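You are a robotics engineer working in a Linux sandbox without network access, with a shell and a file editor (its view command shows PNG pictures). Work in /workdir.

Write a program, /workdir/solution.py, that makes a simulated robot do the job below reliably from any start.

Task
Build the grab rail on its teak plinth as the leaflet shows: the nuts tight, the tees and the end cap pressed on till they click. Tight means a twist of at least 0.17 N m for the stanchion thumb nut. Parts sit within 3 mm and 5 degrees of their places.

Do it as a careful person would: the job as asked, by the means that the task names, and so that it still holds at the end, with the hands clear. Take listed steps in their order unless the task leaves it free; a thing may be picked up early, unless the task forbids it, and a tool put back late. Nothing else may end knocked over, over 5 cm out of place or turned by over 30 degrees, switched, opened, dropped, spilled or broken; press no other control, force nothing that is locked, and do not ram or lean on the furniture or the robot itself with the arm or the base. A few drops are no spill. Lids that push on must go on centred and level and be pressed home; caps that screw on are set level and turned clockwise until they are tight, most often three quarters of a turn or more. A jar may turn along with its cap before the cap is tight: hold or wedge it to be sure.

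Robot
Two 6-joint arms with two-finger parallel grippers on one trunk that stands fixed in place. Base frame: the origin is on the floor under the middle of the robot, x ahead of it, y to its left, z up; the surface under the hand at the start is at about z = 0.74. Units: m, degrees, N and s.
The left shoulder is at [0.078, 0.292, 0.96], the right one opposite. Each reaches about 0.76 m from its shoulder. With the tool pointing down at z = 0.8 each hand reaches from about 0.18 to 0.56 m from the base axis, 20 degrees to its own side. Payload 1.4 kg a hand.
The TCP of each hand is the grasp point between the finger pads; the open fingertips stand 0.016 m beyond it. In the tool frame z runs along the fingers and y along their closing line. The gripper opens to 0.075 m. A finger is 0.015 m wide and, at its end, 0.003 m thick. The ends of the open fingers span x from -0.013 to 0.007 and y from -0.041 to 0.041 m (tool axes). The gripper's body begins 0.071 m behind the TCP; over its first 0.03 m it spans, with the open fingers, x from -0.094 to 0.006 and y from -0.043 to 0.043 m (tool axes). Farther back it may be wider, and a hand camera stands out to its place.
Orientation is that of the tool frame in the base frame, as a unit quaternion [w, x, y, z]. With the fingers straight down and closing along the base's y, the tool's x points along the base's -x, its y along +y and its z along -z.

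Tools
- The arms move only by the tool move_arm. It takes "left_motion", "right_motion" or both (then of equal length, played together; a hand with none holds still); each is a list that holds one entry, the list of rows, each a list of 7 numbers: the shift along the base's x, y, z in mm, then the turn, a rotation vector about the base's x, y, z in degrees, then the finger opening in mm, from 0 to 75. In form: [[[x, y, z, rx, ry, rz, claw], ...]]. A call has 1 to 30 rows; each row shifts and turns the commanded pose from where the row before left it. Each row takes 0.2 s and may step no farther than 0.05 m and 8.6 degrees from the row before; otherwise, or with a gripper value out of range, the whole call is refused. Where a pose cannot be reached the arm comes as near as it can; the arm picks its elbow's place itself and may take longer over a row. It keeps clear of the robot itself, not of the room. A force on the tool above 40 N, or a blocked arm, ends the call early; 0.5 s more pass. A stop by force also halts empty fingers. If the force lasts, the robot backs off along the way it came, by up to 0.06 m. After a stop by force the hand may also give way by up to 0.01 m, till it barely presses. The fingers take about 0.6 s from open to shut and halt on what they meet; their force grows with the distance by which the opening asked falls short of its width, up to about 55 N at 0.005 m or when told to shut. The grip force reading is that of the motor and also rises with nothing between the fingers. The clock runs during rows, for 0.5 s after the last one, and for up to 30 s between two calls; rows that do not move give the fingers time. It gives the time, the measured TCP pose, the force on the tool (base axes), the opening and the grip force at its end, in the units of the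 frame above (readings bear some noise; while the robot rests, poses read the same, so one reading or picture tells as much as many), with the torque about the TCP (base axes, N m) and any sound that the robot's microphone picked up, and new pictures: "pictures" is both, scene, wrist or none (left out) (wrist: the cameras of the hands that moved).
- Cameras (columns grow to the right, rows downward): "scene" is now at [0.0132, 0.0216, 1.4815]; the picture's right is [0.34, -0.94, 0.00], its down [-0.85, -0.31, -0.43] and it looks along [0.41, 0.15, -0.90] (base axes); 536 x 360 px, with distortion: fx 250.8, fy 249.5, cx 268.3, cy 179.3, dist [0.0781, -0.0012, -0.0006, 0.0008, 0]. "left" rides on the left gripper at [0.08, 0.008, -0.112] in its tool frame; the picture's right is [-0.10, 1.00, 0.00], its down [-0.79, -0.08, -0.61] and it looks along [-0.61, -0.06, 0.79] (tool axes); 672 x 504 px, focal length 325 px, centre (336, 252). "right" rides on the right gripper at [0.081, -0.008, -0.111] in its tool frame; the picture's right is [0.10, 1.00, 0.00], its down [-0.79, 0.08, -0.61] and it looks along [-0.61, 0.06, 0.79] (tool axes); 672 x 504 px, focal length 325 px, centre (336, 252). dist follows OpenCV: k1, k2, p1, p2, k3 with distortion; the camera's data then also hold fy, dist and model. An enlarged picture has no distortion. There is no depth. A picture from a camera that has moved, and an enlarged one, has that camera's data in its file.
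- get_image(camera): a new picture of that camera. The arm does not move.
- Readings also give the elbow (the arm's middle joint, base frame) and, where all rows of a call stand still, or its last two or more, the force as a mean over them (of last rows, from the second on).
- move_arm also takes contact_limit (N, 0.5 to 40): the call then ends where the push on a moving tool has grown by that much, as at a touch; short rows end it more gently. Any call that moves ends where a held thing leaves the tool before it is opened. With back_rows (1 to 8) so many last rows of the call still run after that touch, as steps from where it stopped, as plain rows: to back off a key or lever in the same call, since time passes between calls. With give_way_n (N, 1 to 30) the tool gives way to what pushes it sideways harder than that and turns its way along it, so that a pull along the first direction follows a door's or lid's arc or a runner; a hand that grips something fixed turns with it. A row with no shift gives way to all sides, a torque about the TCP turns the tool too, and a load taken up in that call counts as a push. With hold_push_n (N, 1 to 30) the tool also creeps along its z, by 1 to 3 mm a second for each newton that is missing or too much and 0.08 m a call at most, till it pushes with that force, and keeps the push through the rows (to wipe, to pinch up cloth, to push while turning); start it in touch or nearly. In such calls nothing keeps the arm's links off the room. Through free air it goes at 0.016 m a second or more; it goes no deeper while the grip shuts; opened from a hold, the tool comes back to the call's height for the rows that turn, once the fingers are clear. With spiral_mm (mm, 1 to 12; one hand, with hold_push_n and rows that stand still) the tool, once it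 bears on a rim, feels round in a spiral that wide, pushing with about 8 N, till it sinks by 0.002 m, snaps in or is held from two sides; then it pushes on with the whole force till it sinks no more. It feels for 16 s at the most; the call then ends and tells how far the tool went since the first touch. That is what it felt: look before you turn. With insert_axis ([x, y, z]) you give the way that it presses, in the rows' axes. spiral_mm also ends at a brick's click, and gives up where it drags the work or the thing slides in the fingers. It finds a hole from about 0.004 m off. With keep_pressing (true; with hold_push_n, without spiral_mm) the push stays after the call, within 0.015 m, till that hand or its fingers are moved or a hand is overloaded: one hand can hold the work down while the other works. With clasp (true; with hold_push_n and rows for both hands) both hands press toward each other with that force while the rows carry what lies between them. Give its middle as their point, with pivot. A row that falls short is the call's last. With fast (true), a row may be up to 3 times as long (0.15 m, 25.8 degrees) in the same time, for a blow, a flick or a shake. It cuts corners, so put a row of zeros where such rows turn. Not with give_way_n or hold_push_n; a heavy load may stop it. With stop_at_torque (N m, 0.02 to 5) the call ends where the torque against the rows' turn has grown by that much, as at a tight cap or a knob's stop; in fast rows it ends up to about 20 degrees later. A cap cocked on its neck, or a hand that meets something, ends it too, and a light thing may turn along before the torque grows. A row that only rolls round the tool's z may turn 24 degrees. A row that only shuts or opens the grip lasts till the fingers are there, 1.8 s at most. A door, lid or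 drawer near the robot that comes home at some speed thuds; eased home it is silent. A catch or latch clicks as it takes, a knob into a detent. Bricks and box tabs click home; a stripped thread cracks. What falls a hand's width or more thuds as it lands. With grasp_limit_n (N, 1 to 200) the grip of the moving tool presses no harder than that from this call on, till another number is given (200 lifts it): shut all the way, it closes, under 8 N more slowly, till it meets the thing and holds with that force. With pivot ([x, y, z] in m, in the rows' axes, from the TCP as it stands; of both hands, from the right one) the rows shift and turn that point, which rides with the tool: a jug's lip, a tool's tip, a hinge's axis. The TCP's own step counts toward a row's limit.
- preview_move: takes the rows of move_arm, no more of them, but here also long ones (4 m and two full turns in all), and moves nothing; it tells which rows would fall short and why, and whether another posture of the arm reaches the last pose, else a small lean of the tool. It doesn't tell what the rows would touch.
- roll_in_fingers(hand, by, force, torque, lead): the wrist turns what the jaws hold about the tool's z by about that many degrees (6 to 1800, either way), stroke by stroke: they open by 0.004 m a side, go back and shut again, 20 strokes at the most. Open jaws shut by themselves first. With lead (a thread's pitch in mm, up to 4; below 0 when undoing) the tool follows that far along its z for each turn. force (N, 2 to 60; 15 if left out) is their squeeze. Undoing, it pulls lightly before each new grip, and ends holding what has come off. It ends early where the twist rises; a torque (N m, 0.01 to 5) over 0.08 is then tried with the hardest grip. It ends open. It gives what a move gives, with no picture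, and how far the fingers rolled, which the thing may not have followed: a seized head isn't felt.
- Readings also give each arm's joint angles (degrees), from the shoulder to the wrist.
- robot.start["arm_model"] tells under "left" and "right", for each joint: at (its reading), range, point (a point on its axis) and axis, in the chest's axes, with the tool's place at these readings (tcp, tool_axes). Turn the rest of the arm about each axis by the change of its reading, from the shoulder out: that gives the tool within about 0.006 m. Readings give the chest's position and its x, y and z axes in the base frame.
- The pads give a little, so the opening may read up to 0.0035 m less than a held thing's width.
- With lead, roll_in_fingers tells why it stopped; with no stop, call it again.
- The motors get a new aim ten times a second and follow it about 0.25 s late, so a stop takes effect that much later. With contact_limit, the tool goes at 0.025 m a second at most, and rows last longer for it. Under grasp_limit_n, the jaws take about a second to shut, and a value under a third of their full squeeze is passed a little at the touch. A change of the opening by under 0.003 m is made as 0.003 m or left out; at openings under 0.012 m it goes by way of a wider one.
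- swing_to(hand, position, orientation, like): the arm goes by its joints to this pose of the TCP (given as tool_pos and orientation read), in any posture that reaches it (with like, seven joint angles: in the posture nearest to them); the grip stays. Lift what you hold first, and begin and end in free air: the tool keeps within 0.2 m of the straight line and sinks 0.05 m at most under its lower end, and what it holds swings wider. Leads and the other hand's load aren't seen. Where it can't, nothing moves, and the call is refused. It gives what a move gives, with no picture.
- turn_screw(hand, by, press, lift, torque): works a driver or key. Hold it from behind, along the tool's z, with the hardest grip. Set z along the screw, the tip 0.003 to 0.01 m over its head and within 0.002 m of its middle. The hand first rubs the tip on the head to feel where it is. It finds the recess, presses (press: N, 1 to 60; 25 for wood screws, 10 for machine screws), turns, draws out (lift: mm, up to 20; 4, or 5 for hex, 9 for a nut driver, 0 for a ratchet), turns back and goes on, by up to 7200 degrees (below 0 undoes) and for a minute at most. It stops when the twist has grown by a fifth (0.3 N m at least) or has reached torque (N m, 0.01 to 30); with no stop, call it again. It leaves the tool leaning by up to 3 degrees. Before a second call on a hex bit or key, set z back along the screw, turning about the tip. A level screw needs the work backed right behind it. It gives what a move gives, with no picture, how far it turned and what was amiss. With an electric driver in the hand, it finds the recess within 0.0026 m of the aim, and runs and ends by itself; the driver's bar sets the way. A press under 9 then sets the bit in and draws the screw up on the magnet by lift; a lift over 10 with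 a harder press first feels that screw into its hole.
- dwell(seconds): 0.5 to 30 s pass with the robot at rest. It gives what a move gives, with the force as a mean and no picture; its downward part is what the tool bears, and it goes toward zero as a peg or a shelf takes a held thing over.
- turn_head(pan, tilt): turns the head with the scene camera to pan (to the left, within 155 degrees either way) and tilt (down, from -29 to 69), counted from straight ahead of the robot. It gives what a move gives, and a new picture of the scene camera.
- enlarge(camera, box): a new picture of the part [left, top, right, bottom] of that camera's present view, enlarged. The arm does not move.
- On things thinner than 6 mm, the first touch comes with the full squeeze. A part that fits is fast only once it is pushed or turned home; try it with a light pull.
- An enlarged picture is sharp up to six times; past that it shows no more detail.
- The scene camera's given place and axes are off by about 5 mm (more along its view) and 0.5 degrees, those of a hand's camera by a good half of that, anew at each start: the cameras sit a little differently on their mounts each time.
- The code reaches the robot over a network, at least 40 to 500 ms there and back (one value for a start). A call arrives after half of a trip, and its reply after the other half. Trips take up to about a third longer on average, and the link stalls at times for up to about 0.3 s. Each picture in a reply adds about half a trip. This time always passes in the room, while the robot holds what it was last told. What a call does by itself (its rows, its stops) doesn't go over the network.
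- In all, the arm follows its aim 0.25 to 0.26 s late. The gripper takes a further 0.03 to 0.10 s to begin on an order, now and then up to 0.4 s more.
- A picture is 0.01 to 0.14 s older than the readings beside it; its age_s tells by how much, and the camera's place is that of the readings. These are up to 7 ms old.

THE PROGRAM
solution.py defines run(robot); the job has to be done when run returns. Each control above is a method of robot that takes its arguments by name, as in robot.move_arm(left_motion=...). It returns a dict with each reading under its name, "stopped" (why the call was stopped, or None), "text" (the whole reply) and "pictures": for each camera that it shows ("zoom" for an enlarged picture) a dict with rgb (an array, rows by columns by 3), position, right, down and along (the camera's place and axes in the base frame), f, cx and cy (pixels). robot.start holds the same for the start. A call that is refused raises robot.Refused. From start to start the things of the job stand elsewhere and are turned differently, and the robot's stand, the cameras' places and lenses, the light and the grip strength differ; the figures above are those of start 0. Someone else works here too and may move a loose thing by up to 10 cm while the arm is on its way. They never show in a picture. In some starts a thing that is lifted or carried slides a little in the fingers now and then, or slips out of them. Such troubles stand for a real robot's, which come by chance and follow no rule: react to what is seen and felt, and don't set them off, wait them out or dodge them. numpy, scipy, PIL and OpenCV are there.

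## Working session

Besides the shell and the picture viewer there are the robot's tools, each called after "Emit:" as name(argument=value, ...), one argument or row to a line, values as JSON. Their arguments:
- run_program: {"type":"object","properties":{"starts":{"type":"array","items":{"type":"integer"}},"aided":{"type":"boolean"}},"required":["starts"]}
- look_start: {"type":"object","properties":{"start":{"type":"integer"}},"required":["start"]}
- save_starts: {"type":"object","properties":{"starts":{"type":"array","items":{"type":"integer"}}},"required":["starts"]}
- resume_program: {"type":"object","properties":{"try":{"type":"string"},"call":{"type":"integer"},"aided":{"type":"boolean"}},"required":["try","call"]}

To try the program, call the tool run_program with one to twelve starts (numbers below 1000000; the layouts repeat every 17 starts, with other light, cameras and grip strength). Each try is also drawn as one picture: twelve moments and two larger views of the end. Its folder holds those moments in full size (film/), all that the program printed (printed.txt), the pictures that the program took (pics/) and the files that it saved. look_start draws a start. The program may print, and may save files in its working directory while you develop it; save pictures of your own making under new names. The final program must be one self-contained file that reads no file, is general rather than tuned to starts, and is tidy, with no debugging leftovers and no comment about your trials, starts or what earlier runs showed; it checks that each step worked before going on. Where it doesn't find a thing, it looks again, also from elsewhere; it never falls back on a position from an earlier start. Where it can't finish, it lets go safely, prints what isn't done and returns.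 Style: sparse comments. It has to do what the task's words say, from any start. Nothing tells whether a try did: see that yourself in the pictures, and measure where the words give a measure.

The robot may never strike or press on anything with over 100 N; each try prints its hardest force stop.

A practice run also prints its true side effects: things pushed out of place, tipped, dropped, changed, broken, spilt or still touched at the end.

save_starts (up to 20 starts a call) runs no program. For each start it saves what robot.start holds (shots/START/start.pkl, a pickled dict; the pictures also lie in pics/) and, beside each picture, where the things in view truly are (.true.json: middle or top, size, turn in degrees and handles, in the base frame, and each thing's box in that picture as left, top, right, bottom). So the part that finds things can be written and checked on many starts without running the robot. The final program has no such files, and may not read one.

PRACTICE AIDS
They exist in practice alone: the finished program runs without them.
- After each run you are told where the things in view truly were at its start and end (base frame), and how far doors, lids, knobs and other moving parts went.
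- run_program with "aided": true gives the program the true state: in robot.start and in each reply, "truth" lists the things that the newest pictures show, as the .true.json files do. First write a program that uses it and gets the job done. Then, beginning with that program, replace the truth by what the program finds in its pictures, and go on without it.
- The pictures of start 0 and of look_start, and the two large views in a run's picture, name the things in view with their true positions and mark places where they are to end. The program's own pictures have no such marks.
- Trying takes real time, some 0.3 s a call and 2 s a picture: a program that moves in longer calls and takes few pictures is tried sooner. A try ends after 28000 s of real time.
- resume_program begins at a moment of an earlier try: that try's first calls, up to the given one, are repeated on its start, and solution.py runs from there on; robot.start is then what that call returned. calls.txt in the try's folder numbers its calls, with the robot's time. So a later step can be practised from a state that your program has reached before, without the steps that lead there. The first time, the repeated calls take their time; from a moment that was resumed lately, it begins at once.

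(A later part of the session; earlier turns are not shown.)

```bash
cd /workdir; ls -la . src dev; wc -l src/*.py dev/*.py
```

```text
.:
total 44
drwxr-xr-x  8 agent agent 4096 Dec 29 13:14 .
drwxr-xr-x 22 root  root  4096 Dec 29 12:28 ..
drwxr-xr-x  2 agent agent 4096 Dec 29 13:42 dev
-rw-r--r--  1 agent agent  638 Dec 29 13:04 mont.py
drwxr-xr-x  2 agent agent 4096 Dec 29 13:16 pics
drwxr-xr-x 22 agent agent 4096 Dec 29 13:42 runs
drwxr-xr-x 39 agent agent 4096 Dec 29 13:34 shots
-rw-r--r--  1 agent agent 1628 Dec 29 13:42 solution.py
drwxr-xr-x  2 agent agent 4096 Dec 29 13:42 src
drwxr-xr-x  3 agent agent 4096 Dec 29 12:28 start0

dev:
total 136
drwxr-xr-x 2 agent agent  4096 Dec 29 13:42 .
drwxr-xr-x 8 agent agent  4096 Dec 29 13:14 ..
-rw-r--r-- 1 agent agent  1578 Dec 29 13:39 an2.py
-rw-r--r-- 1 agent agent   901 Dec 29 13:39 bl.py
-rw-r--r-- 1 agent agent 39838 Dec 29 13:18 cal.pkl
-rw-r--r-- 1 agent agent   823 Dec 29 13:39 cal1.py
-rw-r--r-- 1 agent agent  1012 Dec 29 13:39 cal2.py
-rw-r--r-- 1 agent agent  1787 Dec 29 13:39 cal3.py
-rw-r--r-- 1 agent agent   719 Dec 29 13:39 fing.py
-rw-r--r-- 1 agent agent  1956 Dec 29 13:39 geo1.py
-rw-r--r-- 1 agent agent  4751 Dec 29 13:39 geo2.py
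-rw-r--r-- 1 agent agent  3746 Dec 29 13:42 harness.py
-rw-r--r-- 1 agent agent  1327 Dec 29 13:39 kin0.py
-rw-r--r-- 1 agent agent   750 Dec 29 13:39 lay.py
-rw-r--r-- 1 agent agent  1628 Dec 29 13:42 p1.py
-rw-r--r-- 1 agent agent  2099 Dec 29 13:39 p_survey.py
-rw-r--r-- 1 agent agent  1603 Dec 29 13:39 probe_base.py
-rw-r--r-- 1 agent agent   271 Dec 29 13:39 rest.py
-rw-r--r-- 1 agent agent  1446 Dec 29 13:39 stair.py
-rw-r--r-- 1 agent agent  2984 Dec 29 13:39 t_arm.py
-rw-r--r-- 1 agent agent  2985 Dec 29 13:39 t_arm2.py
-rw-r--r-- 1 agent agent  1006 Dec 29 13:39 t_ik.py
-rw-r--r-- 1 agent agent  1304 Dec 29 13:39 util.py
-rw-r--r-- 1 agent agent  1970 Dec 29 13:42 v.py

src:
total 76
drwxr-xr-x 2 agent agent  4096 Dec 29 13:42 .
drwxr-xr-x 8 agent agent  4096 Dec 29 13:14 ..
-rw-r--r-- 1 agent agent  1538 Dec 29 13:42 a_math.py
-rw-r--r-- 1 agent agent  5967 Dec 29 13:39 b_shapes.py
-rw-r--r-- 1 agent agent 10396 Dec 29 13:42 c_vision.py
-rw-r--r-- 1 agent agent 11650 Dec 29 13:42 d_arm.py
-rw-r--r-- 1 agent agent  9020 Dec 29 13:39 e_world.py
-rw-r--r-- 1 agent agent  6446 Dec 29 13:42 f_sight.py
-rw-r--r-- 1 agent agent 11070 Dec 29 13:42 g_hands.py
   84 src/a_math.py
  111 src/b_shapes.py
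  200 src/c_vision.py
  217 src/d_arm.py
  185 src/e_world.py
  134 src/f_sight.py
  218 src/g_hands.py
   25 dev/an2.py
   15 dev/bl.py
   16 dev/cal1.py
   20 dev/cal2.py
   28 dev/cal3.py
   13 dev/fing.py
   40 dev/geo1.py
   71 dev/geo2.py
   57 dev/harness.py
   28 dev/kin0.py
   12 dev/lay.py
   26 dev/p1.py
   35 dev/p_survey.py
   29 dev/probe_base.py
    5 dev/rest.py
   21 dev/stair.py
   56 dev/t_arm.py
   55 dev/t_arm2.py
   15 dev/t_ik.py
   24 dev/util.py
   29 dev/v.py
 1769 total
```

```bash
cd /workdir; cat src/a_math.py src/b_shapes.py
```

```text
import functools
import itertools
import math

import cv2
import numpy as np
from scipy.spatial import ConvexHull
from scipy.spatial.transform import Rotation

MM = 1e-3
DEG = math.pi / 180
TABLE = 0.74
EX, EY, EZ = np.eye(3)


class Failed(Exception):
    """A step did not work."""


class Missing(Failed):
    """A thing is not where it was thought to be."""


class Stopped(Failed):
    """The robot ended a move early."""


# ---------------------------------------------------------------- poses

def rot(v):
    return cv2.Rodrigues(np.asarray(v, float))[0]


def rotvec(R):
    return Rotation.from_matrix(R).as_rotvec()


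def pose(p=(0, 0, 0), R=None):
    T = np.eye(4)
    T[:3, 3] = p
    if R is not None:
        T[:3, :3] = R
    return T


def turn(axis, degrees):
    return pose(R=rot(np.asarray(axis) * degrees * DEG))


def shift(x=0.0, y=0.0, z=0.0):
    return pose((x, y, z))


def twist(x):
    return pose(x[:3], rot(x[3:6]))


def inv(T):
    return pose(-T[:3, :3].T @ T[:3, 3], T[:3, :3].T)


def apply(T, P):
    return np.asarray(P) @ T[:3, :3].T + T[:3, 3]


def gap(A, B):
    """Shift and rotation vector, in base axes, that take pose A to pose B."""
    return np.r_[B[:3, 3] - A[:3, 3], rotvec(B[:3, :3] @ A[:3, :3].T)]


def moved(T, d):
    return pose(T[:3, 3] + d[:3], rot(d[3:]) @ T[:3, :3])


def heading(v):
    return math.degrees(math.atan2(v[1], v[0]))


def wrap(degrees, period=360):
    return (degrees + period / 2) % period - period / 2


def norm(v):
    return float(np.linalg.norm(v))


# ---------------------------------------------------------------- shapes (sizes in mm)

class Solid:
    """A convex body; look names the look of its outline, or is None if it only hides things."""

    def __init__(self, points, look=None):
        hull = ConvexHull(points)
        self.points, self.look = hull.points[hull.vertices], look
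        self.planes = np.unique(hull.equations.round(5), axis=0)
        self.faces = hull.points[hull.simplices]

    def hides(self, eye, P, margin):
        a = self.planes[:, :3] @ eye + self.planes[:, 3] - margin
        b = (P - eye) @ self.planes[:, :3].T
        t = -a / np.where(np.abs(b) < 1e-12, 1e-12, b)
        return np.maximum(np.where(b < 0, t, 0).max(1), 0) < np.minimum(np.where(b >= 0, t, 1).min(1), 1)

    def distance(self, P):
        return (P @ self.planes[:, :3].T + self.planes[:, 3]).max(-1)

    def skin(self, spacing):
        points = [self.points]
        for face in self.faces:
            n = math.ceil(np.linalg.norm(face - np.roll(face, 1, 0), axis=1).max() / (0.6 * spacing))
            points.append(np.array([(i, j, n - i - j) for i in range(n + 1) for j in range(n + 1 - i)]) @ face / n)
        points = np.vstack(points)
        return points[np.unique(np.round(points / spacing), axis=0, return_index=True)[1]]


class Shape:
    """Convex solids, and rims: circles that show as edges from the side their normal points to."""

    def __init__(self, solids, rims=(), spacing=6 * MM):
        self.solids, self.rims, self.spacing = list(solids), list(rims), spacing
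        self.points = np.vstack([solid.points for solid in self.solids])
        self.low, self.high = self.points.min(0), self.points.max(0)
        self.middle, self.radius = (self.low + self.high) / 2, norm(self.high - self.low) / 2

    def skin(self):
        return np.vstack([solid.skin(self.spacing) for solid in self.solids])


def circle(radius, z, x=0.0, y=0.0, n=32):
    a = np.arange(n) * 2 * math.pi / n
    return np.c_[x + radius * np.cos(a), y + radius * np.sin(a), np.full(n, z)] * MM


def lathe(profile, x=0.0, y=0.0, n=32):
    return np.vstack([circle(radius, z, x, y, n) for radius, z in profile])


def along_y(points):
    return points[:, [1, 2, 0]]


def box(x, y, z):
    return np.array(list(itertools.product(x, y, z))) * MM


def rounded_box(x, y, z, radius):
    ball = np.array([v for v in itertools.product((-2, -1, 0, 1, 2), repeat=3) if max(map(abs, v)) == 2], float)
    ball *= radius * MM / np.linalg.norm(ball, axis=1)[:, None]
    inner = box(*[(a + radius, b - radius) for a, b in (x, y, z)])
    return (inner[:, None] + ball).reshape(-1, 3)


def finger(side):
    """Slices of a finger: tool z, back edge, thickness."""
    slices = [(16.5, -5, 3), (0, -22, 7), (-22, -43, 13), (-38, -62, 19), (-52, -95, 24), (-68, -95, 24)]
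    return Shape([Solid(np.vstack([box((back, 7), (0, side * thick), (z,)) for z, back, thick in pair]))
                  for pair in (slices[:3], slices[2:4], slices[3:])], spacing=5 * MM)


SIDES = (1, -1)
FINGERS = [finger(side) for side in SIDES]
FINGERTIPS = box((-5, 7), (0,), (16.5,))
PALM = Shape([Solid(box((-95, 7), (-43, 43), (-90, -60))), Solid(box((-90, -68), (-16, 16), (-107, -88))),
              Solid(lathe([(30, -150), (30, -88)], -43, 0, 12))], spacing=12 * MM)
LENS = Shape([Solid(box((-12, 12), (-12, 12), (-16, 10))), Solid(box((-4, 4), (-4, 4), (-8, 0)) + np.repeat(
    [[0, 0, 0], [0.009, 0.075, 0.055]], 4, axis=0))], spacing=8 * MM)
BALL = Shape([Solid(rounded_box((-55, 55), (-55, 55), (-55, 55), 55))])

PLINTH_TOP, STUD_TOP, PAD_TOP, PLATE_TOP, POST_TOP, RAIL_HEIGHT = 23, 46, 31, 34.5, 97, 114.5
PLINTH = Shape([Solid(rounded_box((-72, 72), (-140, 140), (5, PLINTH_TOP), 3.4), 'warm')]
               + [Solid(lathe([(3.1, PLINTH_TOP), (3.1, 44.6), (1.8, STUD_TOP)], 50 * a, 100 * b, 12), 'stud')
                  for a in SIDES for b in SIDES])
PAD = Shape([Solid(box((-66, 66), (-21, 21), (0, 8)), 'dark')], [(circle(3.75, 8, 50 * a), EZ, 'any') for a in SIDES])
STANCHION = Shape([Solid(box((-64, 64), (-19, 19), (0, 3.5)), 'any'), Solid(lathe([(11, 8.5), (11, 64), (9, 66)]), 'any'),
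                   Solid(lathe([(16, 3.5), (12, 8.5)]))],
                  [(circle(3.75, 3.5, 50 * a), EZ, 'any') for a in SIDES] + [(circle(9, 66), EZ, 'any'), (circle(16, 3.5), EZ, 'any')])
NUT = Shape([Solid(lathe([(12.3, 3), (12.3, 13.5), (11.8, 14)]), 'gold'), Solid(lathe([(7, 0), (7, 3)]))],
            [(circle(3.4, 14), EZ, 'any')])
TEE = Shape([Solid(along_y(lathe([(15, -20), (15, 20)])), 'any'), Solid(lathe([(14.8, -35), (14.8, -14)]), 'any')],
            [(along_y(circle(12, 18.5 * a)), a * EY, 'any') for a in SIDES] + [(along_y(circle(15, 20 * a)), a * EY, 'any') for a in SIDES]
            + [(circle(11.5, -33.5), -EZ, 'any'), (circle(14.8, -35), -EZ, 'any')])
CAP = Shape([Solid(lathe([(14.5, 0), (14.5, 15.4), (12.1, 21.3), (5, 25.5)]), 'dark')])
GRIP = Shape([Solid(along_y(lathe([(16, -76), (16, 76)])), 'any')], [(along_y(circle(12.5, 74.5 * a)), a * EY, 'any') for a in SIDES])
TUBE = Shape([Solid(along_y(lathe([(9, -262), (11, -260), (11, 0)])), 'any'),
              Solid(along_y(lathe([(14.5, 0), (14.5, 14), (12, 20), (5, 23)])), 'any')])
REST = Shape([Solid(box((-52, 52), (-100, 100), (0, 6)), 'any')]
             + [Solid(box((x - half, x + half), (55 * a - 6, 55 * a + 6), (6, top)))
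                for a in SIDES for x, half, top in ((-29, 20, 26), (29, 25, 31))])
LEAFLET = Shape([Solid(np.vstack([box((-96, 96), (-210, 210), (0,)), box((0,), (-210, 210), (265,))]), 'any')])

ROBOT_PLATE = Shape([Solid(box((-70, 160), (-400, 400), (870, 893))), Solid(box((-100, 20), (-45, 45), (893, 1550)))])
# The stair's handrail and its post, from the table's near left corner.
STAIR = Shape([Solid(box((-25, 35), (25, 85), (-740, 340))),
               Solid(np.vstack([box((x,), (25, 85), (285 + 0.77 * x, 375 + 0.77 * x)) for x in (-25, 800)]))])
```

```bash
cd /workdir; cat src/c_vision.py
```

```text
# ---------------------------------------------------------------- pictures

class View:
    """A picture without distortion, and its camera's pose."""

    def __init__(self, picture):
        self.rgb = np.asarray(picture['rgb'], np.float32)
        self.f, self.centre = picture['f'], np.array([picture['cx'], picture['cy']], float)
        axes = np.array([picture['right'], picture['down'], picture['along']], float).T
        self.pose = pose(picture['position'], Rotation.from_matrix(axes).as_matrix())
        self.size = np.array(self.rgb.shape[1::-1])

    def project(self, P):
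        return P[..., :2] / np.maximum(P[..., 2:], 1e-3) * self.f + self.centre

    def inside(self, uv, margin):
        return np.all((uv >= margin) & (uv <= self.size - 1 - margin), axis=-1)

    def sample(self, uv):
        uv = uv.astype(np.float32)
        return cv2.remap(self.rgb, uv[..., 0], uv[..., 1], cv2.INTER_LINEAR, borderMode=cv2.BORDER_REPLICATE)


def overhead(views, low, high, height):
    """What cameras in one place see of a level plane, as one picture from above with a pixel per mm."""
    x, y = np.meshgrid(np.arange(low[0], high[0], MM), np.arange(high[1], low[1], -MM))
    P = np.stack([x, y, np.full(x.shape, height)], -1)
    rgb, best = np.zeros(P.shape, np.float32), np.full(x.shape, -np.inf)
    for view in views:
        uv = view.project(apply(inv(view.pose), P))
        inset = np.minimum(uv, view.size - 1 - uv).min(-1)
        rgb[inset > best] = view.sample(uv)[inset > best]
        best = np.maximum(best, inset)
    eye = views[0].pose[:3, 3]
    top = View(dict(rgb=rgb, position=eye, right=EX, down=-EY, along=-EZ, f=(eye[2] - height) / MM,
                    cx=(eye[0] - low[0]) / MM, cy=(high[1] - eye[1]) / MM))
    top.places, top.valid = P, best > 0
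    return top


def may_hide(front, front_radius, back, back_radius):
    along = np.clip(front @ back / (back @ back), 0, 1)
    return norm(front - along * back) < front_radius + along * back_radius + 5 * MM


def outline(shape, T, view, blockers, spacing):
    """Visible edge points of a shape posed at T in the camera: places, image normals, looks."""
    eye = inv(T)[:3, 3]
    chains = []
    for solid in shape.solids:
        P = apply(T, solid.points)
        if solid.look and P[:, 2].min() > 5 * MM:
            hull = cv2.convexHull(view.project(P).astype(np.float32), returnPoints=False)[:, 0]
            chains.append((solid.points[hull], solid.look, solid))
    for points, normal, look in shape.rims:
        if normal @ (eye - points[0]) > 0.25 * norm(eye - points[0]) and apply(T, points)[:, 2].min() > 5 * MM:
            chains.append((points, look, None))
    sight = apply(T, shape.middle)
    blockers = [(other, B, margin) for other, B, margin in blockers if may_hide(apply(B, other.middle), other.radius, sight, shape.radius)]
    places, normals, looks = [np.zeros((0, 3))], [np.zeros((0, 2))], []
    for points, look, owner in chains:
        points = np.vstack([points, points[:1]])
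        P = apply(T, points)
        uv = view.project(P)
        step = np.diff(uv, axis=0)
        length = np.hypot(*step.T) + 1e-9
        run = np.r_[0, np.cumsum(length)]
        at = np.arange(spacing / 2, run[-1], min(spacing, run[-1] / 24))
        i = np.searchsorted(run, at) - 1
        s = (at - run[i]) / length[i]
        s = s / P[i + 1, 2] / (s / P[i + 1, 2] + (1 - s) / P[i, 2])
        place = points[i] + s[:, None] * (points[i + 1] - points[i])
        side = np.sign(np.sum(uv[:-1, 0] * uv[1:, 1] - uv[1:, 0] * uv[:-1, 1]))
        normal = side * np.c_[step[i, 1], -step[i, 0]] / length[i, None]
        seen = view.inside(view.project(apply(T, place)), 3)
        place, normal = place[seen], normal[seen]
        seen = np.ones(len(place), bool)
        for other in shape.solids:
            if other is not owner:
                seen &= ~other.hides(eye, place, 0.3 * MM if owner else -0.3 * MM)
        for other, B, margin in blockers:
            to_other = inv(B) @ T
            for solid in other.solids:
                seen &= ~solid.hides(apply(to_other, eye), apply(to_other, place), margin)
        places.append(place[seen])
        normals.append(normal[seen])
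        looks += [look] * int(seen.sum())
    return np.vstack(places), np.vstack(normals), np.array(looks)


def edge_strength(colours, step, look):
    """How much a step in colour, from inside outward, looks like an edge with this look."""
    red, green, blue = np.moveaxis(step / (colours + 12), -1, 0)
    if look == 'warm':
        return 1.6 * (green - red)
    if look == 'gold':
        return blue - 0.6 * red - 0.4 * green
    if look == 'stud':
        return red - blue
    if look == 'dark':
        return step[..., 1] / 90
    return np.sqrt(np.mean(step ** 2, -1) / (0.5 * colours.mean(-1) + 80) ** 2 + 4 * (red - green) ** 2)


def search(top, shape, poses, reach, blockers=()):
    """Slides a shape's outline over an overhead picture; gives (score, shifted pose) for each pose."""
    reach = round(reach / MM)
    colours = cv2.GaussianBlur(top.rgb, (0, 0), 0.8)
    dy, dx = np.gradient(colours, axis=(0, 1))
    to_camera = inv(top.pose)
    blockers = [(other, to_camera @ B, margin) for other, B, margin in blockers]

    @functools.cache
    def response(look, direction):
        c, s = math.cos(direction * math.pi / 8), math.sin(direction * math.pi / 8)
        strength = edge_strength(colours, c * dx + s * dy, look) - 0.8 * np.abs(edge_strength(colours, c * dy - s * dx, look))
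        strength = np.tanh(np.maximum(strength, 0) / 0.05).astype(np.float32) * top.valid
        return np.pad(cv2.blur(cv2.dilate(strength, np.ones((2, 2))), (2, 2), anchor=(0, 0)), reach)

    found = []
    for T in poses:
        P, normals, looks = outline(shape, to_camera @ T, top, blockers, 3 + shape.radius / (25 * MM))
        uv = np.round(top.project(apply(to_camera @ T, P))).astype(int)
        directions = np.round(np.arctan2(normals[:, 1], normals[:, 0]) * 8 / math.pi).astype(int)
        score = np.zeros((2 * reach + 1,) * 2, np.float32)
        for (u, v), look, direction in zip(uv, looks, directions):
            score += response(look, direction % (8 if look == 'any' else 16))[v:v + 2 * reach + 1, u:u + 2 * reach + 1]
        v, u = np.unravel_index(score.argmax(), score.shape)
        found.append((score[v, u] / (len(uv) + 5), shift((u - reach) * MM, (reach - v) * MM) @ T))
    return sorted(found, key=lambda item: -item[0])


def find_edges(view, uv, normals, looks, reach):
    """Distance along each normal to the best edge within reach, and its weight."""
    pitch = max(1.0, reach / 14)
    along = np.arange(-math.ceil(reach / pitch) - 3, math.ceil(reach / pitch) + 4) * pitch
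    lines = uv[:, None] + along[None, :, None] * normals[:, None]
    across = normals[:, None, ::-1] * (1, -1) * pitch
    colours = sum(view.sample(lines + k * across) for k in (-2, -1, 0, 1, 2)) / 5
    colours = cv2.GaussianBlur(colours, (5, 1), 0.8)
    strength = np.zeros(colours.shape[:2])
    for look in set(looks):
        strength[looks == look] = edge_strength(colours[looks == look], np.gradient(colours[looks == look], axis=1), look)
    middle = strength[:, 1:-1]
    peak = (middle >= strength[:, :-2]) & (middle > strength[:, 2:]) & (np.abs(along[1:-1]) <= reach + 0.5)
    score = np.where(peak, np.sqrt(np.maximum(middle, 0)), 0) * np.exp(-0.5 * (along[1:-1] / reach) ** 2)
    best, rows = score.argmax(1) + 1, np.arange(len(uv))
    a, b, c = (strength[rows, best + k] for k in (-1, 0, 1))
    offset = along[best] + pitch * np.clip(0.5 * (a - c) / np.minimum(a - 2 * b + c, -1e-9), -0.5, 0.5)
    return offset, np.clip(b / 0.04 - 0.25, 0, 1) * (score.max(1) > 0)


class Fit:
    """Shifts and turns a frame, within given spreads, until its shapes' outlines lie on a picture's edges.

    parts: (shape, pose in the frame). blockers: (shape, pose, margin) of what may hide them."""

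    def __init__(self, view, frame, parts, spread, reaches, blockers=()):
        self.view, self.first, self.parts, self.spread = view, inv(view.pose) @ frame, parts, np.asarray(spread, float)
        self.blockers = [(shape, inv(view.pose) @ T, margin) for shape, T, margin in blockers]
        self.x = np.zeros(6)
        for reach in reaches:
            self.match(reach * MM)
            self.solve()
        self.seen = self.first @ twist(self.x)
        self.pose = view.pose @ self.seen

    def match(self, reach):
        frame, found = self.first @ twist(self.x), []
        for k, (shape, T) in enumerate(self.parts):
            others = [(other, frame @ B, -0.5 * MM) for i, (other, B) in enumerate(self.parts) if i != k]
            P, normals, looks = outline(shape, frame @ T, self.view, self.blockers + others, 3 + shape.radius / (35 * MM))
            found.append((apply(T, P), normals, looks))
        self.points, self.normals, looks = (np.concatenate(item) for item in zip(*found))
        self.target, self.weight, self.scale = np.zeros(0), np.zeros(0), 1.0
        if len(looks):
            seen = apply(frame, self.points)
            pixels = max(2.2, reach * self.view.f / np.median(seen[:, 2]))
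            uv = self.view.project(seen)
            offset, self.weight = find_edges(self.view, uv, self.normals, looks, pixels)
            self.target, self.scale = np.sum(uv * self.normals, 1) + offset, max(0.6, pixels / 4)

    def errors(self, x):
        return np.sum(self.view.project(apply(self.first @ twist(x), self.points)) * self.normals, 1) - self.target

    def solve(self):
        error = self.errors(self.x)
        J = np.array([(self.errors(self.x + d) - error) / 1e-3 for d in np.diag(self.spread * 1e-3)]).T
        step = np.zeros(6)
        for loose in (3, 2, 1.4, 1, 1, 1):
            # Neighbouring edge points err together, so each counts as a part of one measurement.
            w = 0.25 * self.weight / (1 + ((error + J @ step) / (self.scale * loose)) ** 2) ** 2 / self.scale ** 2
            H = J.T @ (J * w[:, None]) + np.eye(6)
            step = -np.linalg.solve(H, J.T @ (w * error) + self.x / self.spread)
        self.x = self.x + step * self.spread
        self.covariance = np.linalg.inv(H) * np.outer(self.spread, self.spread)
        self.count = float(np.sum(self.weight * (np.abs(error + J @ step) < 2 * self.scale)))
        self.share = self.count / (len(error) + 5)
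```

```bash
cd /workdir; cat src/d_arm.py
```

```text
# ---------------------------------------------------------------- arms

JOINTS = [0, 1, 3, 4, 5, 6]
UPRIGHT = np.array([0, 0, 90, 90, 90, 0]) * DEG
STIFFNESS = np.array([80, 80, 80, 20, 15, 15])
DEAD_BAND = np.array([0.27, 0.68, 0.55, 0.42, 0.3, 0.36]) * DEG
# Calibration of an arm: joint offsets, joint play, sag under load, camera mount, arm base.
CALIBRATION = np.r_[[0] * 6, np.array([0.2, 0.1, 0.1, 0.1, 0.12, 0.14]) * DEG, np.array([0.03, 0.03, 0.4]) * DEG, [0] * 12]
CALIBRATION_SPREAD = np.r_[[2 * DEG] * 6, [0.08 * DEG] * 6, np.array([0.06, 0.06, 0.3]) * DEG,
                           [2.5 * MM] * 3, [0.3 * DEG] * 3, [1.5 * MM] * 3, [0.2 * DEG] * 3]


def from_quaternion(w, x, y, z):
    return Rotation.from_quat([x, y, z, w]).as_matrix()


class Arm:
    """Kinematics of one arm. Joint angles are those that the motors read; poses are true ones."""

    def __init__(self, name, start):
        model, chest = start['arm_model'][name], np.array(start['chest position'])
        self.name = name
        self.limits = np.radians(model['range'])[JOINTS].T
        self.set_zero(np.radians(model['at'])[JOINTS], np.array(model['axis'])[JOINTS], np.array(model['point'])[JOINTS] + chest,
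                      pose(model['tcp'] + chest, Rotation.from_matrix(np.array(model['tool_axes']).T).as_matrix()))
        self.mount = inv(self.home) @ View(start['pictures'][name]).pose
        self.q = self.zero
        home, axes, points = self.chain(UPRIGHT)
        self.set_zero(UPRIGHT, axes, points, home)
        self.calibration = CALIBRATION.copy()
        self.aim, self.in_step = self.q.copy(), False
        self.motion = np.zeros(6)
        self.claw, self.width = 75.0, start[name + '_width'] / MM
        self.force, self.torque = np.zeros(3), np.zeros(3)
        self.load = None

    def set_zero(self, zero, axes, points, home):
        self.zero, self.axes, self.points, self.home = zero, axes / np.linalg.norm(axes, axis=1)[:, None], points, home
        self.screws = np.zeros((6, 4, 4))
        for screw, axis, point in zip(self.screws, self.axes, points):
            screw[:3, :3], screw[:3, 3] = np.cross(np.eye(3), axis), np.cross(point, axis)
        self.wrist = np.r_[points[5, :2], points[4, 2]]

    def chain(self, q):
        """Tool pose, joint axes and joint points of an ideal arm."""
        angle = (q - self.zero)[..., None, None]
        steps = np.eye(4) + np.sin(angle) * self.screws + (1 - np.cos(angle)) * (self.screws @ self.screws)
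        for i in range(1, 6):
            steps[..., i, :, :] = steps[..., i - 1, :, :] @ steps[..., i, :, :]
        axes = (steps[..., :3, :3] @ self.axes[..., None])[..., 0]
        points = (steps[..., :3, :3] @ self.points[..., None])[..., 0] + steps[..., :3, 3]
        return steps[..., 5, :, :] @ self.home, axes, points

    def jacobian(self, q, point):
        _, axes, points = self.chain(q)
        return np.vstack([np.cross(axes, point - points).T, axes.T])

    def bend(self, q, motion, calibration):
        """True minus read joint angles."""
        T, axes, points = self.chain(q + calibration[:6])
        masses = [(1.3, (points[..., 1, :] + points[..., 2, :]) / 2), (1.0, (points[..., 2, :] + points[..., 3, :]) / 2),
                  (0.45, points[..., 4, :]), (0.4, points[..., 5, :]), (0.6, points[..., 5, :] + 0.04 * T[..., :3, 2])]
        torque = np.zeros(q.shape)
        for last, (mass, centre) in enumerate(masses, 2):
            arm = centre[..., None, :] - points
            torque[..., :last] += 9.8 * mass * (axes[..., 1] * arm[..., 0] - axes[..., 0] * arm[..., 1])[..., :last]
        sag = np.r_[0, calibration[12:15], calibration[14], 0]
        return calibration[:6] + calibration[6:12] * np.clip(torque / 0.12 - motion, -1, 1) + sag * torque

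    def true_chain(self, q, motion=0.0, calibration=None):
        calibration = self.calibration if calibration is None else calibration
        T, _, points = self.chain(q + self.bend(q, motion, calibration))
        base = shift(*self.points[0]) @ twist(calibration[21:]) @ shift(*-self.points[0])
        return base @ T, apply(base, points)

    def tool(self):
        return self.true_chain(self.q, self.motion)[0]

    def camera_mount(self, calibration=None):
        return self.mount @ twist((self.calibration if calibration is None else calibration)[15:21])

    def camera(self, calibration=None):
        return self.true_chain(self.q, self.motion, calibration)[0] @ self.camera_mount(calibration)

    def solve(self, T, motion=0.0):
        """Joint angles for tool poses; NaN where the arm is too short."""
        T = shift(*self.points[0]) @ inv(twist(self.calibration[21:])) @ shift(*-self.points[0]) @ T @ inv(self.home)
        wrist = T[..., :3, :3] @ self.wrist + T[..., :3, 3] - self.points[0]
        azimuth = np.arctan2(wrist[..., 1], wrist[..., 0])
        R = Rotation.from_euler('z', -azimuth).as_matrix() @ T[..., :3, :3]
        pitch, lean = np.arctan2(R[..., 0, 2], R[..., 2, 2]), -np.arcsin(np.clip(R[..., 1, 2], -1, 1))
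        roll = np.arctan2(R[..., 1, 0], R[..., 1, 1])
        # In the arm's plane, points are complex numbers: height + i * reach.
        shoulder, elbow, knuckle, end = ((p - self.points[0]) @ (1j, 0, 1) for p in (*self.points[1:4], self.wrist))
        span = wrist[..., 2] + 1j * np.hypot(wrist[..., 0], wrist[..., 1]) - (end - knuckle) * np.exp(1j * pitch) - shoulder
        upper, fore = elbow - shoulder, knuckle - elbow
        cosine = (abs(span) ** 2 - abs(upper) ** 2 - abs(fore) ** 2) / (2 * abs(upper) * abs(fore))
        fold = np.arccos(np.where(abs(cosine) < 1, cosine, np.nan)) - np.angle(fore / upper)
        lift = np.angle(span * np.conj(upper + fore * np.exp(1j * fold)))
        q = UPRIGHT + np.stack([azimuth * self.axes[0, 2], lift, fold, wrap(pitch - lift - fold, 2 * math.pi),
                                lean * self.axes[4, 0], roll * self.axes[5, 2]], -1)
        return q - self.bend(q - self.calibration[:6], motion, self.calibration)

    def room(self, q):
        """Degrees left to the nearest joint limit or to a stretched elbow."""
        low = np.r_[self.limits[0, :2], 17 * DEG, self.limits[0, 3:]]
        return np.nan_to_num(np.minimum(q - low, self.limits[1] - q).min(-1) / DEG, nan=-99)

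    def read(self, reply):
        q = np.radians(reply[self.name + '_joint angles'])[JOINTS]
        T = self.chain(q)[0]
        weight = np.repeat([1 / (0.1 * MM), 1 / (0.04 * DEG)], 3)
        J = self.jacobian(q, T[:3, 3]) * weight[:, None]
        error = gap(T, pose(reply[self.name + '_tool_pos'], from_quaternion(*reply[self.name + '_orientation']))) * weight
        self.follow(q + np.linalg.solve(J.T @ J + np.eye(6) / (0.03 * DEG) ** 2, J.T @ error))
        self.width = reply[self.name + '_width'] / MM
        self.force, self.torque = np.array(reply[self.name + '_ft_force']), np.array(reply[self.name + '_ft_torque'])

    def follow(self, q):
        """Keeps track of the side of its play on which each joint lies."""
        self.motion = np.clip(self.motion + (q - self.q) / np.maximum(self.calibration[6:12], 0.05 * DEG), -1, 1)
        self.q = q

    def middle(self):
        """The angles that give the present pose with each joint in the middle of its play."""
        return self.q + self.bend(self.q, self.motion, self.calibration) - self.bend(self.q, 0.0, self.calibration)

    def lead(self, path):
        """Aims that make the joints follow a path, in spite of friction and play."""
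        start = self.middle()
        side, last, sides = np.zeros(6), start, []
        for q in path:
            side = np.where(np.abs(q - last) > 0.04 * DEG, np.sign(q - last), side)
            last = np.where(np.abs(q - last) > 0.04 * DEG, q, last)
            sides.append(side)
        sides = np.array(sides)
        if np.abs(path - start).max() > 1.5 * DEG:
            band = DEAD_BAND
        else:
            band = np.clip((self.aim - self.q) * sides, 0.8 * DEAD_BAND, 1.6 * DEAD_BAND)
        aims = path + self.bend(path, 0.0, self.calibration) - self.bend(path, sides, self.calibration) + sides * band
        return np.where(sides == 0, self.q + np.clip(self.aim - self.q, -DEAD_BAND, DEAD_BAND), aims)

    def steps(self, waypoints, length, angle):
        """Joint waypoints cut into steps of at most this many mm and degrees."""
        path = []
        for a, b in zip(waypoints[:-1], waypoints[1:]):
            T = self.chain(np.linspace(a, b, 9))[0]
            moves = np.array([gap(A, B) for A, B in zip(T[:-1], T[1:])])
            count = max(8 * np.linalg.norm(moves[:, :3], axis=1).max() / (length * MM),
                        8 * np.linalg.norm(moves[:, 3:], axis=1).max() / (angle * DEG), np.abs(b - a).max() / (1.6 * angle * DEG))
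            path += list(np.linspace(a, b, math.ceil(count + 1e-6) + 1)[1:])


class Body:
    """The calls to the robot, with both arms' readings and commanded poses kept up to date."""

    def __init__(self, robot):
        self.robot = robot
        self.arms = self.left, self.right = Arm('left', robot.start), Arm('right', robot.start)
        self.heard = ''
        self.heed(robot.start)

    def heed(self, reply):
        for arm in self.arms:
            arm.read(reply)
        self.heard += ' '.join(line for line in reply['text'].splitlines() if line.startswith(('sound', 'heard')))
        return reply

    def rows(self, arm, aims, claws):
        T = arm.chain(np.vstack([arm.aim, aims]))[0]
        return [[*map(float, gap(A, B) / np.repeat([MM, DEG], 3)), float(claw)] for A, B, claw in zip(T[:-1], T[1:], claws)]

    def play(self, aims, **options):
        """Sends each arm's rows of aims; raises Stopped if the robot ends the call early."""
        count = max(map(len, aims.values()))
        aims = {arm: np.vstack([rows] + [rows[-1]] * (count - len(rows))) for arm, rows in aims.items()}
        for first in range(0, count, 30):
            part = {arm: rows[first:first + 30] for arm, rows in aims.items()}
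            motions = {arm.name + '_motion': [self.rows(arm, rows, [arm.claw] * len(rows))] for arm, rows in part.items()}
            reply = self.robot.move_arm(**motions, **options)
            for arm, rows in part.items():
                if not reply['stopped']:
                    for aim in rows[:-1] if np.abs(rows - arm.q).max() > 3 * DEG else []:
                        arm.follow(aim)
                    arm.aim = rows[-1]
            self.heed(reply)
            if reply['stopped']:
                for arm in part:
                    arm.aim, arm.in_step = arm.q.copy(), False
                raise Stopped(reply['stopped'])
        return reply

    def regain_step(self, arm):
        """Makes the commanded pose known again."""
        T = arm.chain(arm.q)[0]
        x, y, z, w = Rotation.from_matrix(T[:3, :3]).as_quat()
        arm.aim = arm.q.copy()
        self.heed(self.robot.swing_to(hand=arm.name, position=T[:3, 3].tolist(), orientation=[w, x, y, z]))
        arm.in_step = True

    def follow(self, arm, waypoints, length=42, angle=7, rest=0):
        path = arm.steps([arm.middle(), *waypoints], length, angle)
        aims = arm.lead(path)
        return self.play({arm: np.vstack([aims] + [aims[-1]] * rest)})

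    def look(self, arm):
        view = View(self.robot.get_image(camera=arm.name)['pictures'][arm.name])
        T = view.pose @ inv(arm.mount)
        now = arm.chain(arm.q)[0]
        J = arm.jacobian(arm.q, now[:3, 3])
        arm.follow(arm.q + np.linalg.solve(J.T @ J + 1e-4 * np.eye(6), J.T @ gap(now, T)))
        view.pose = arm.camera()
        return view
```

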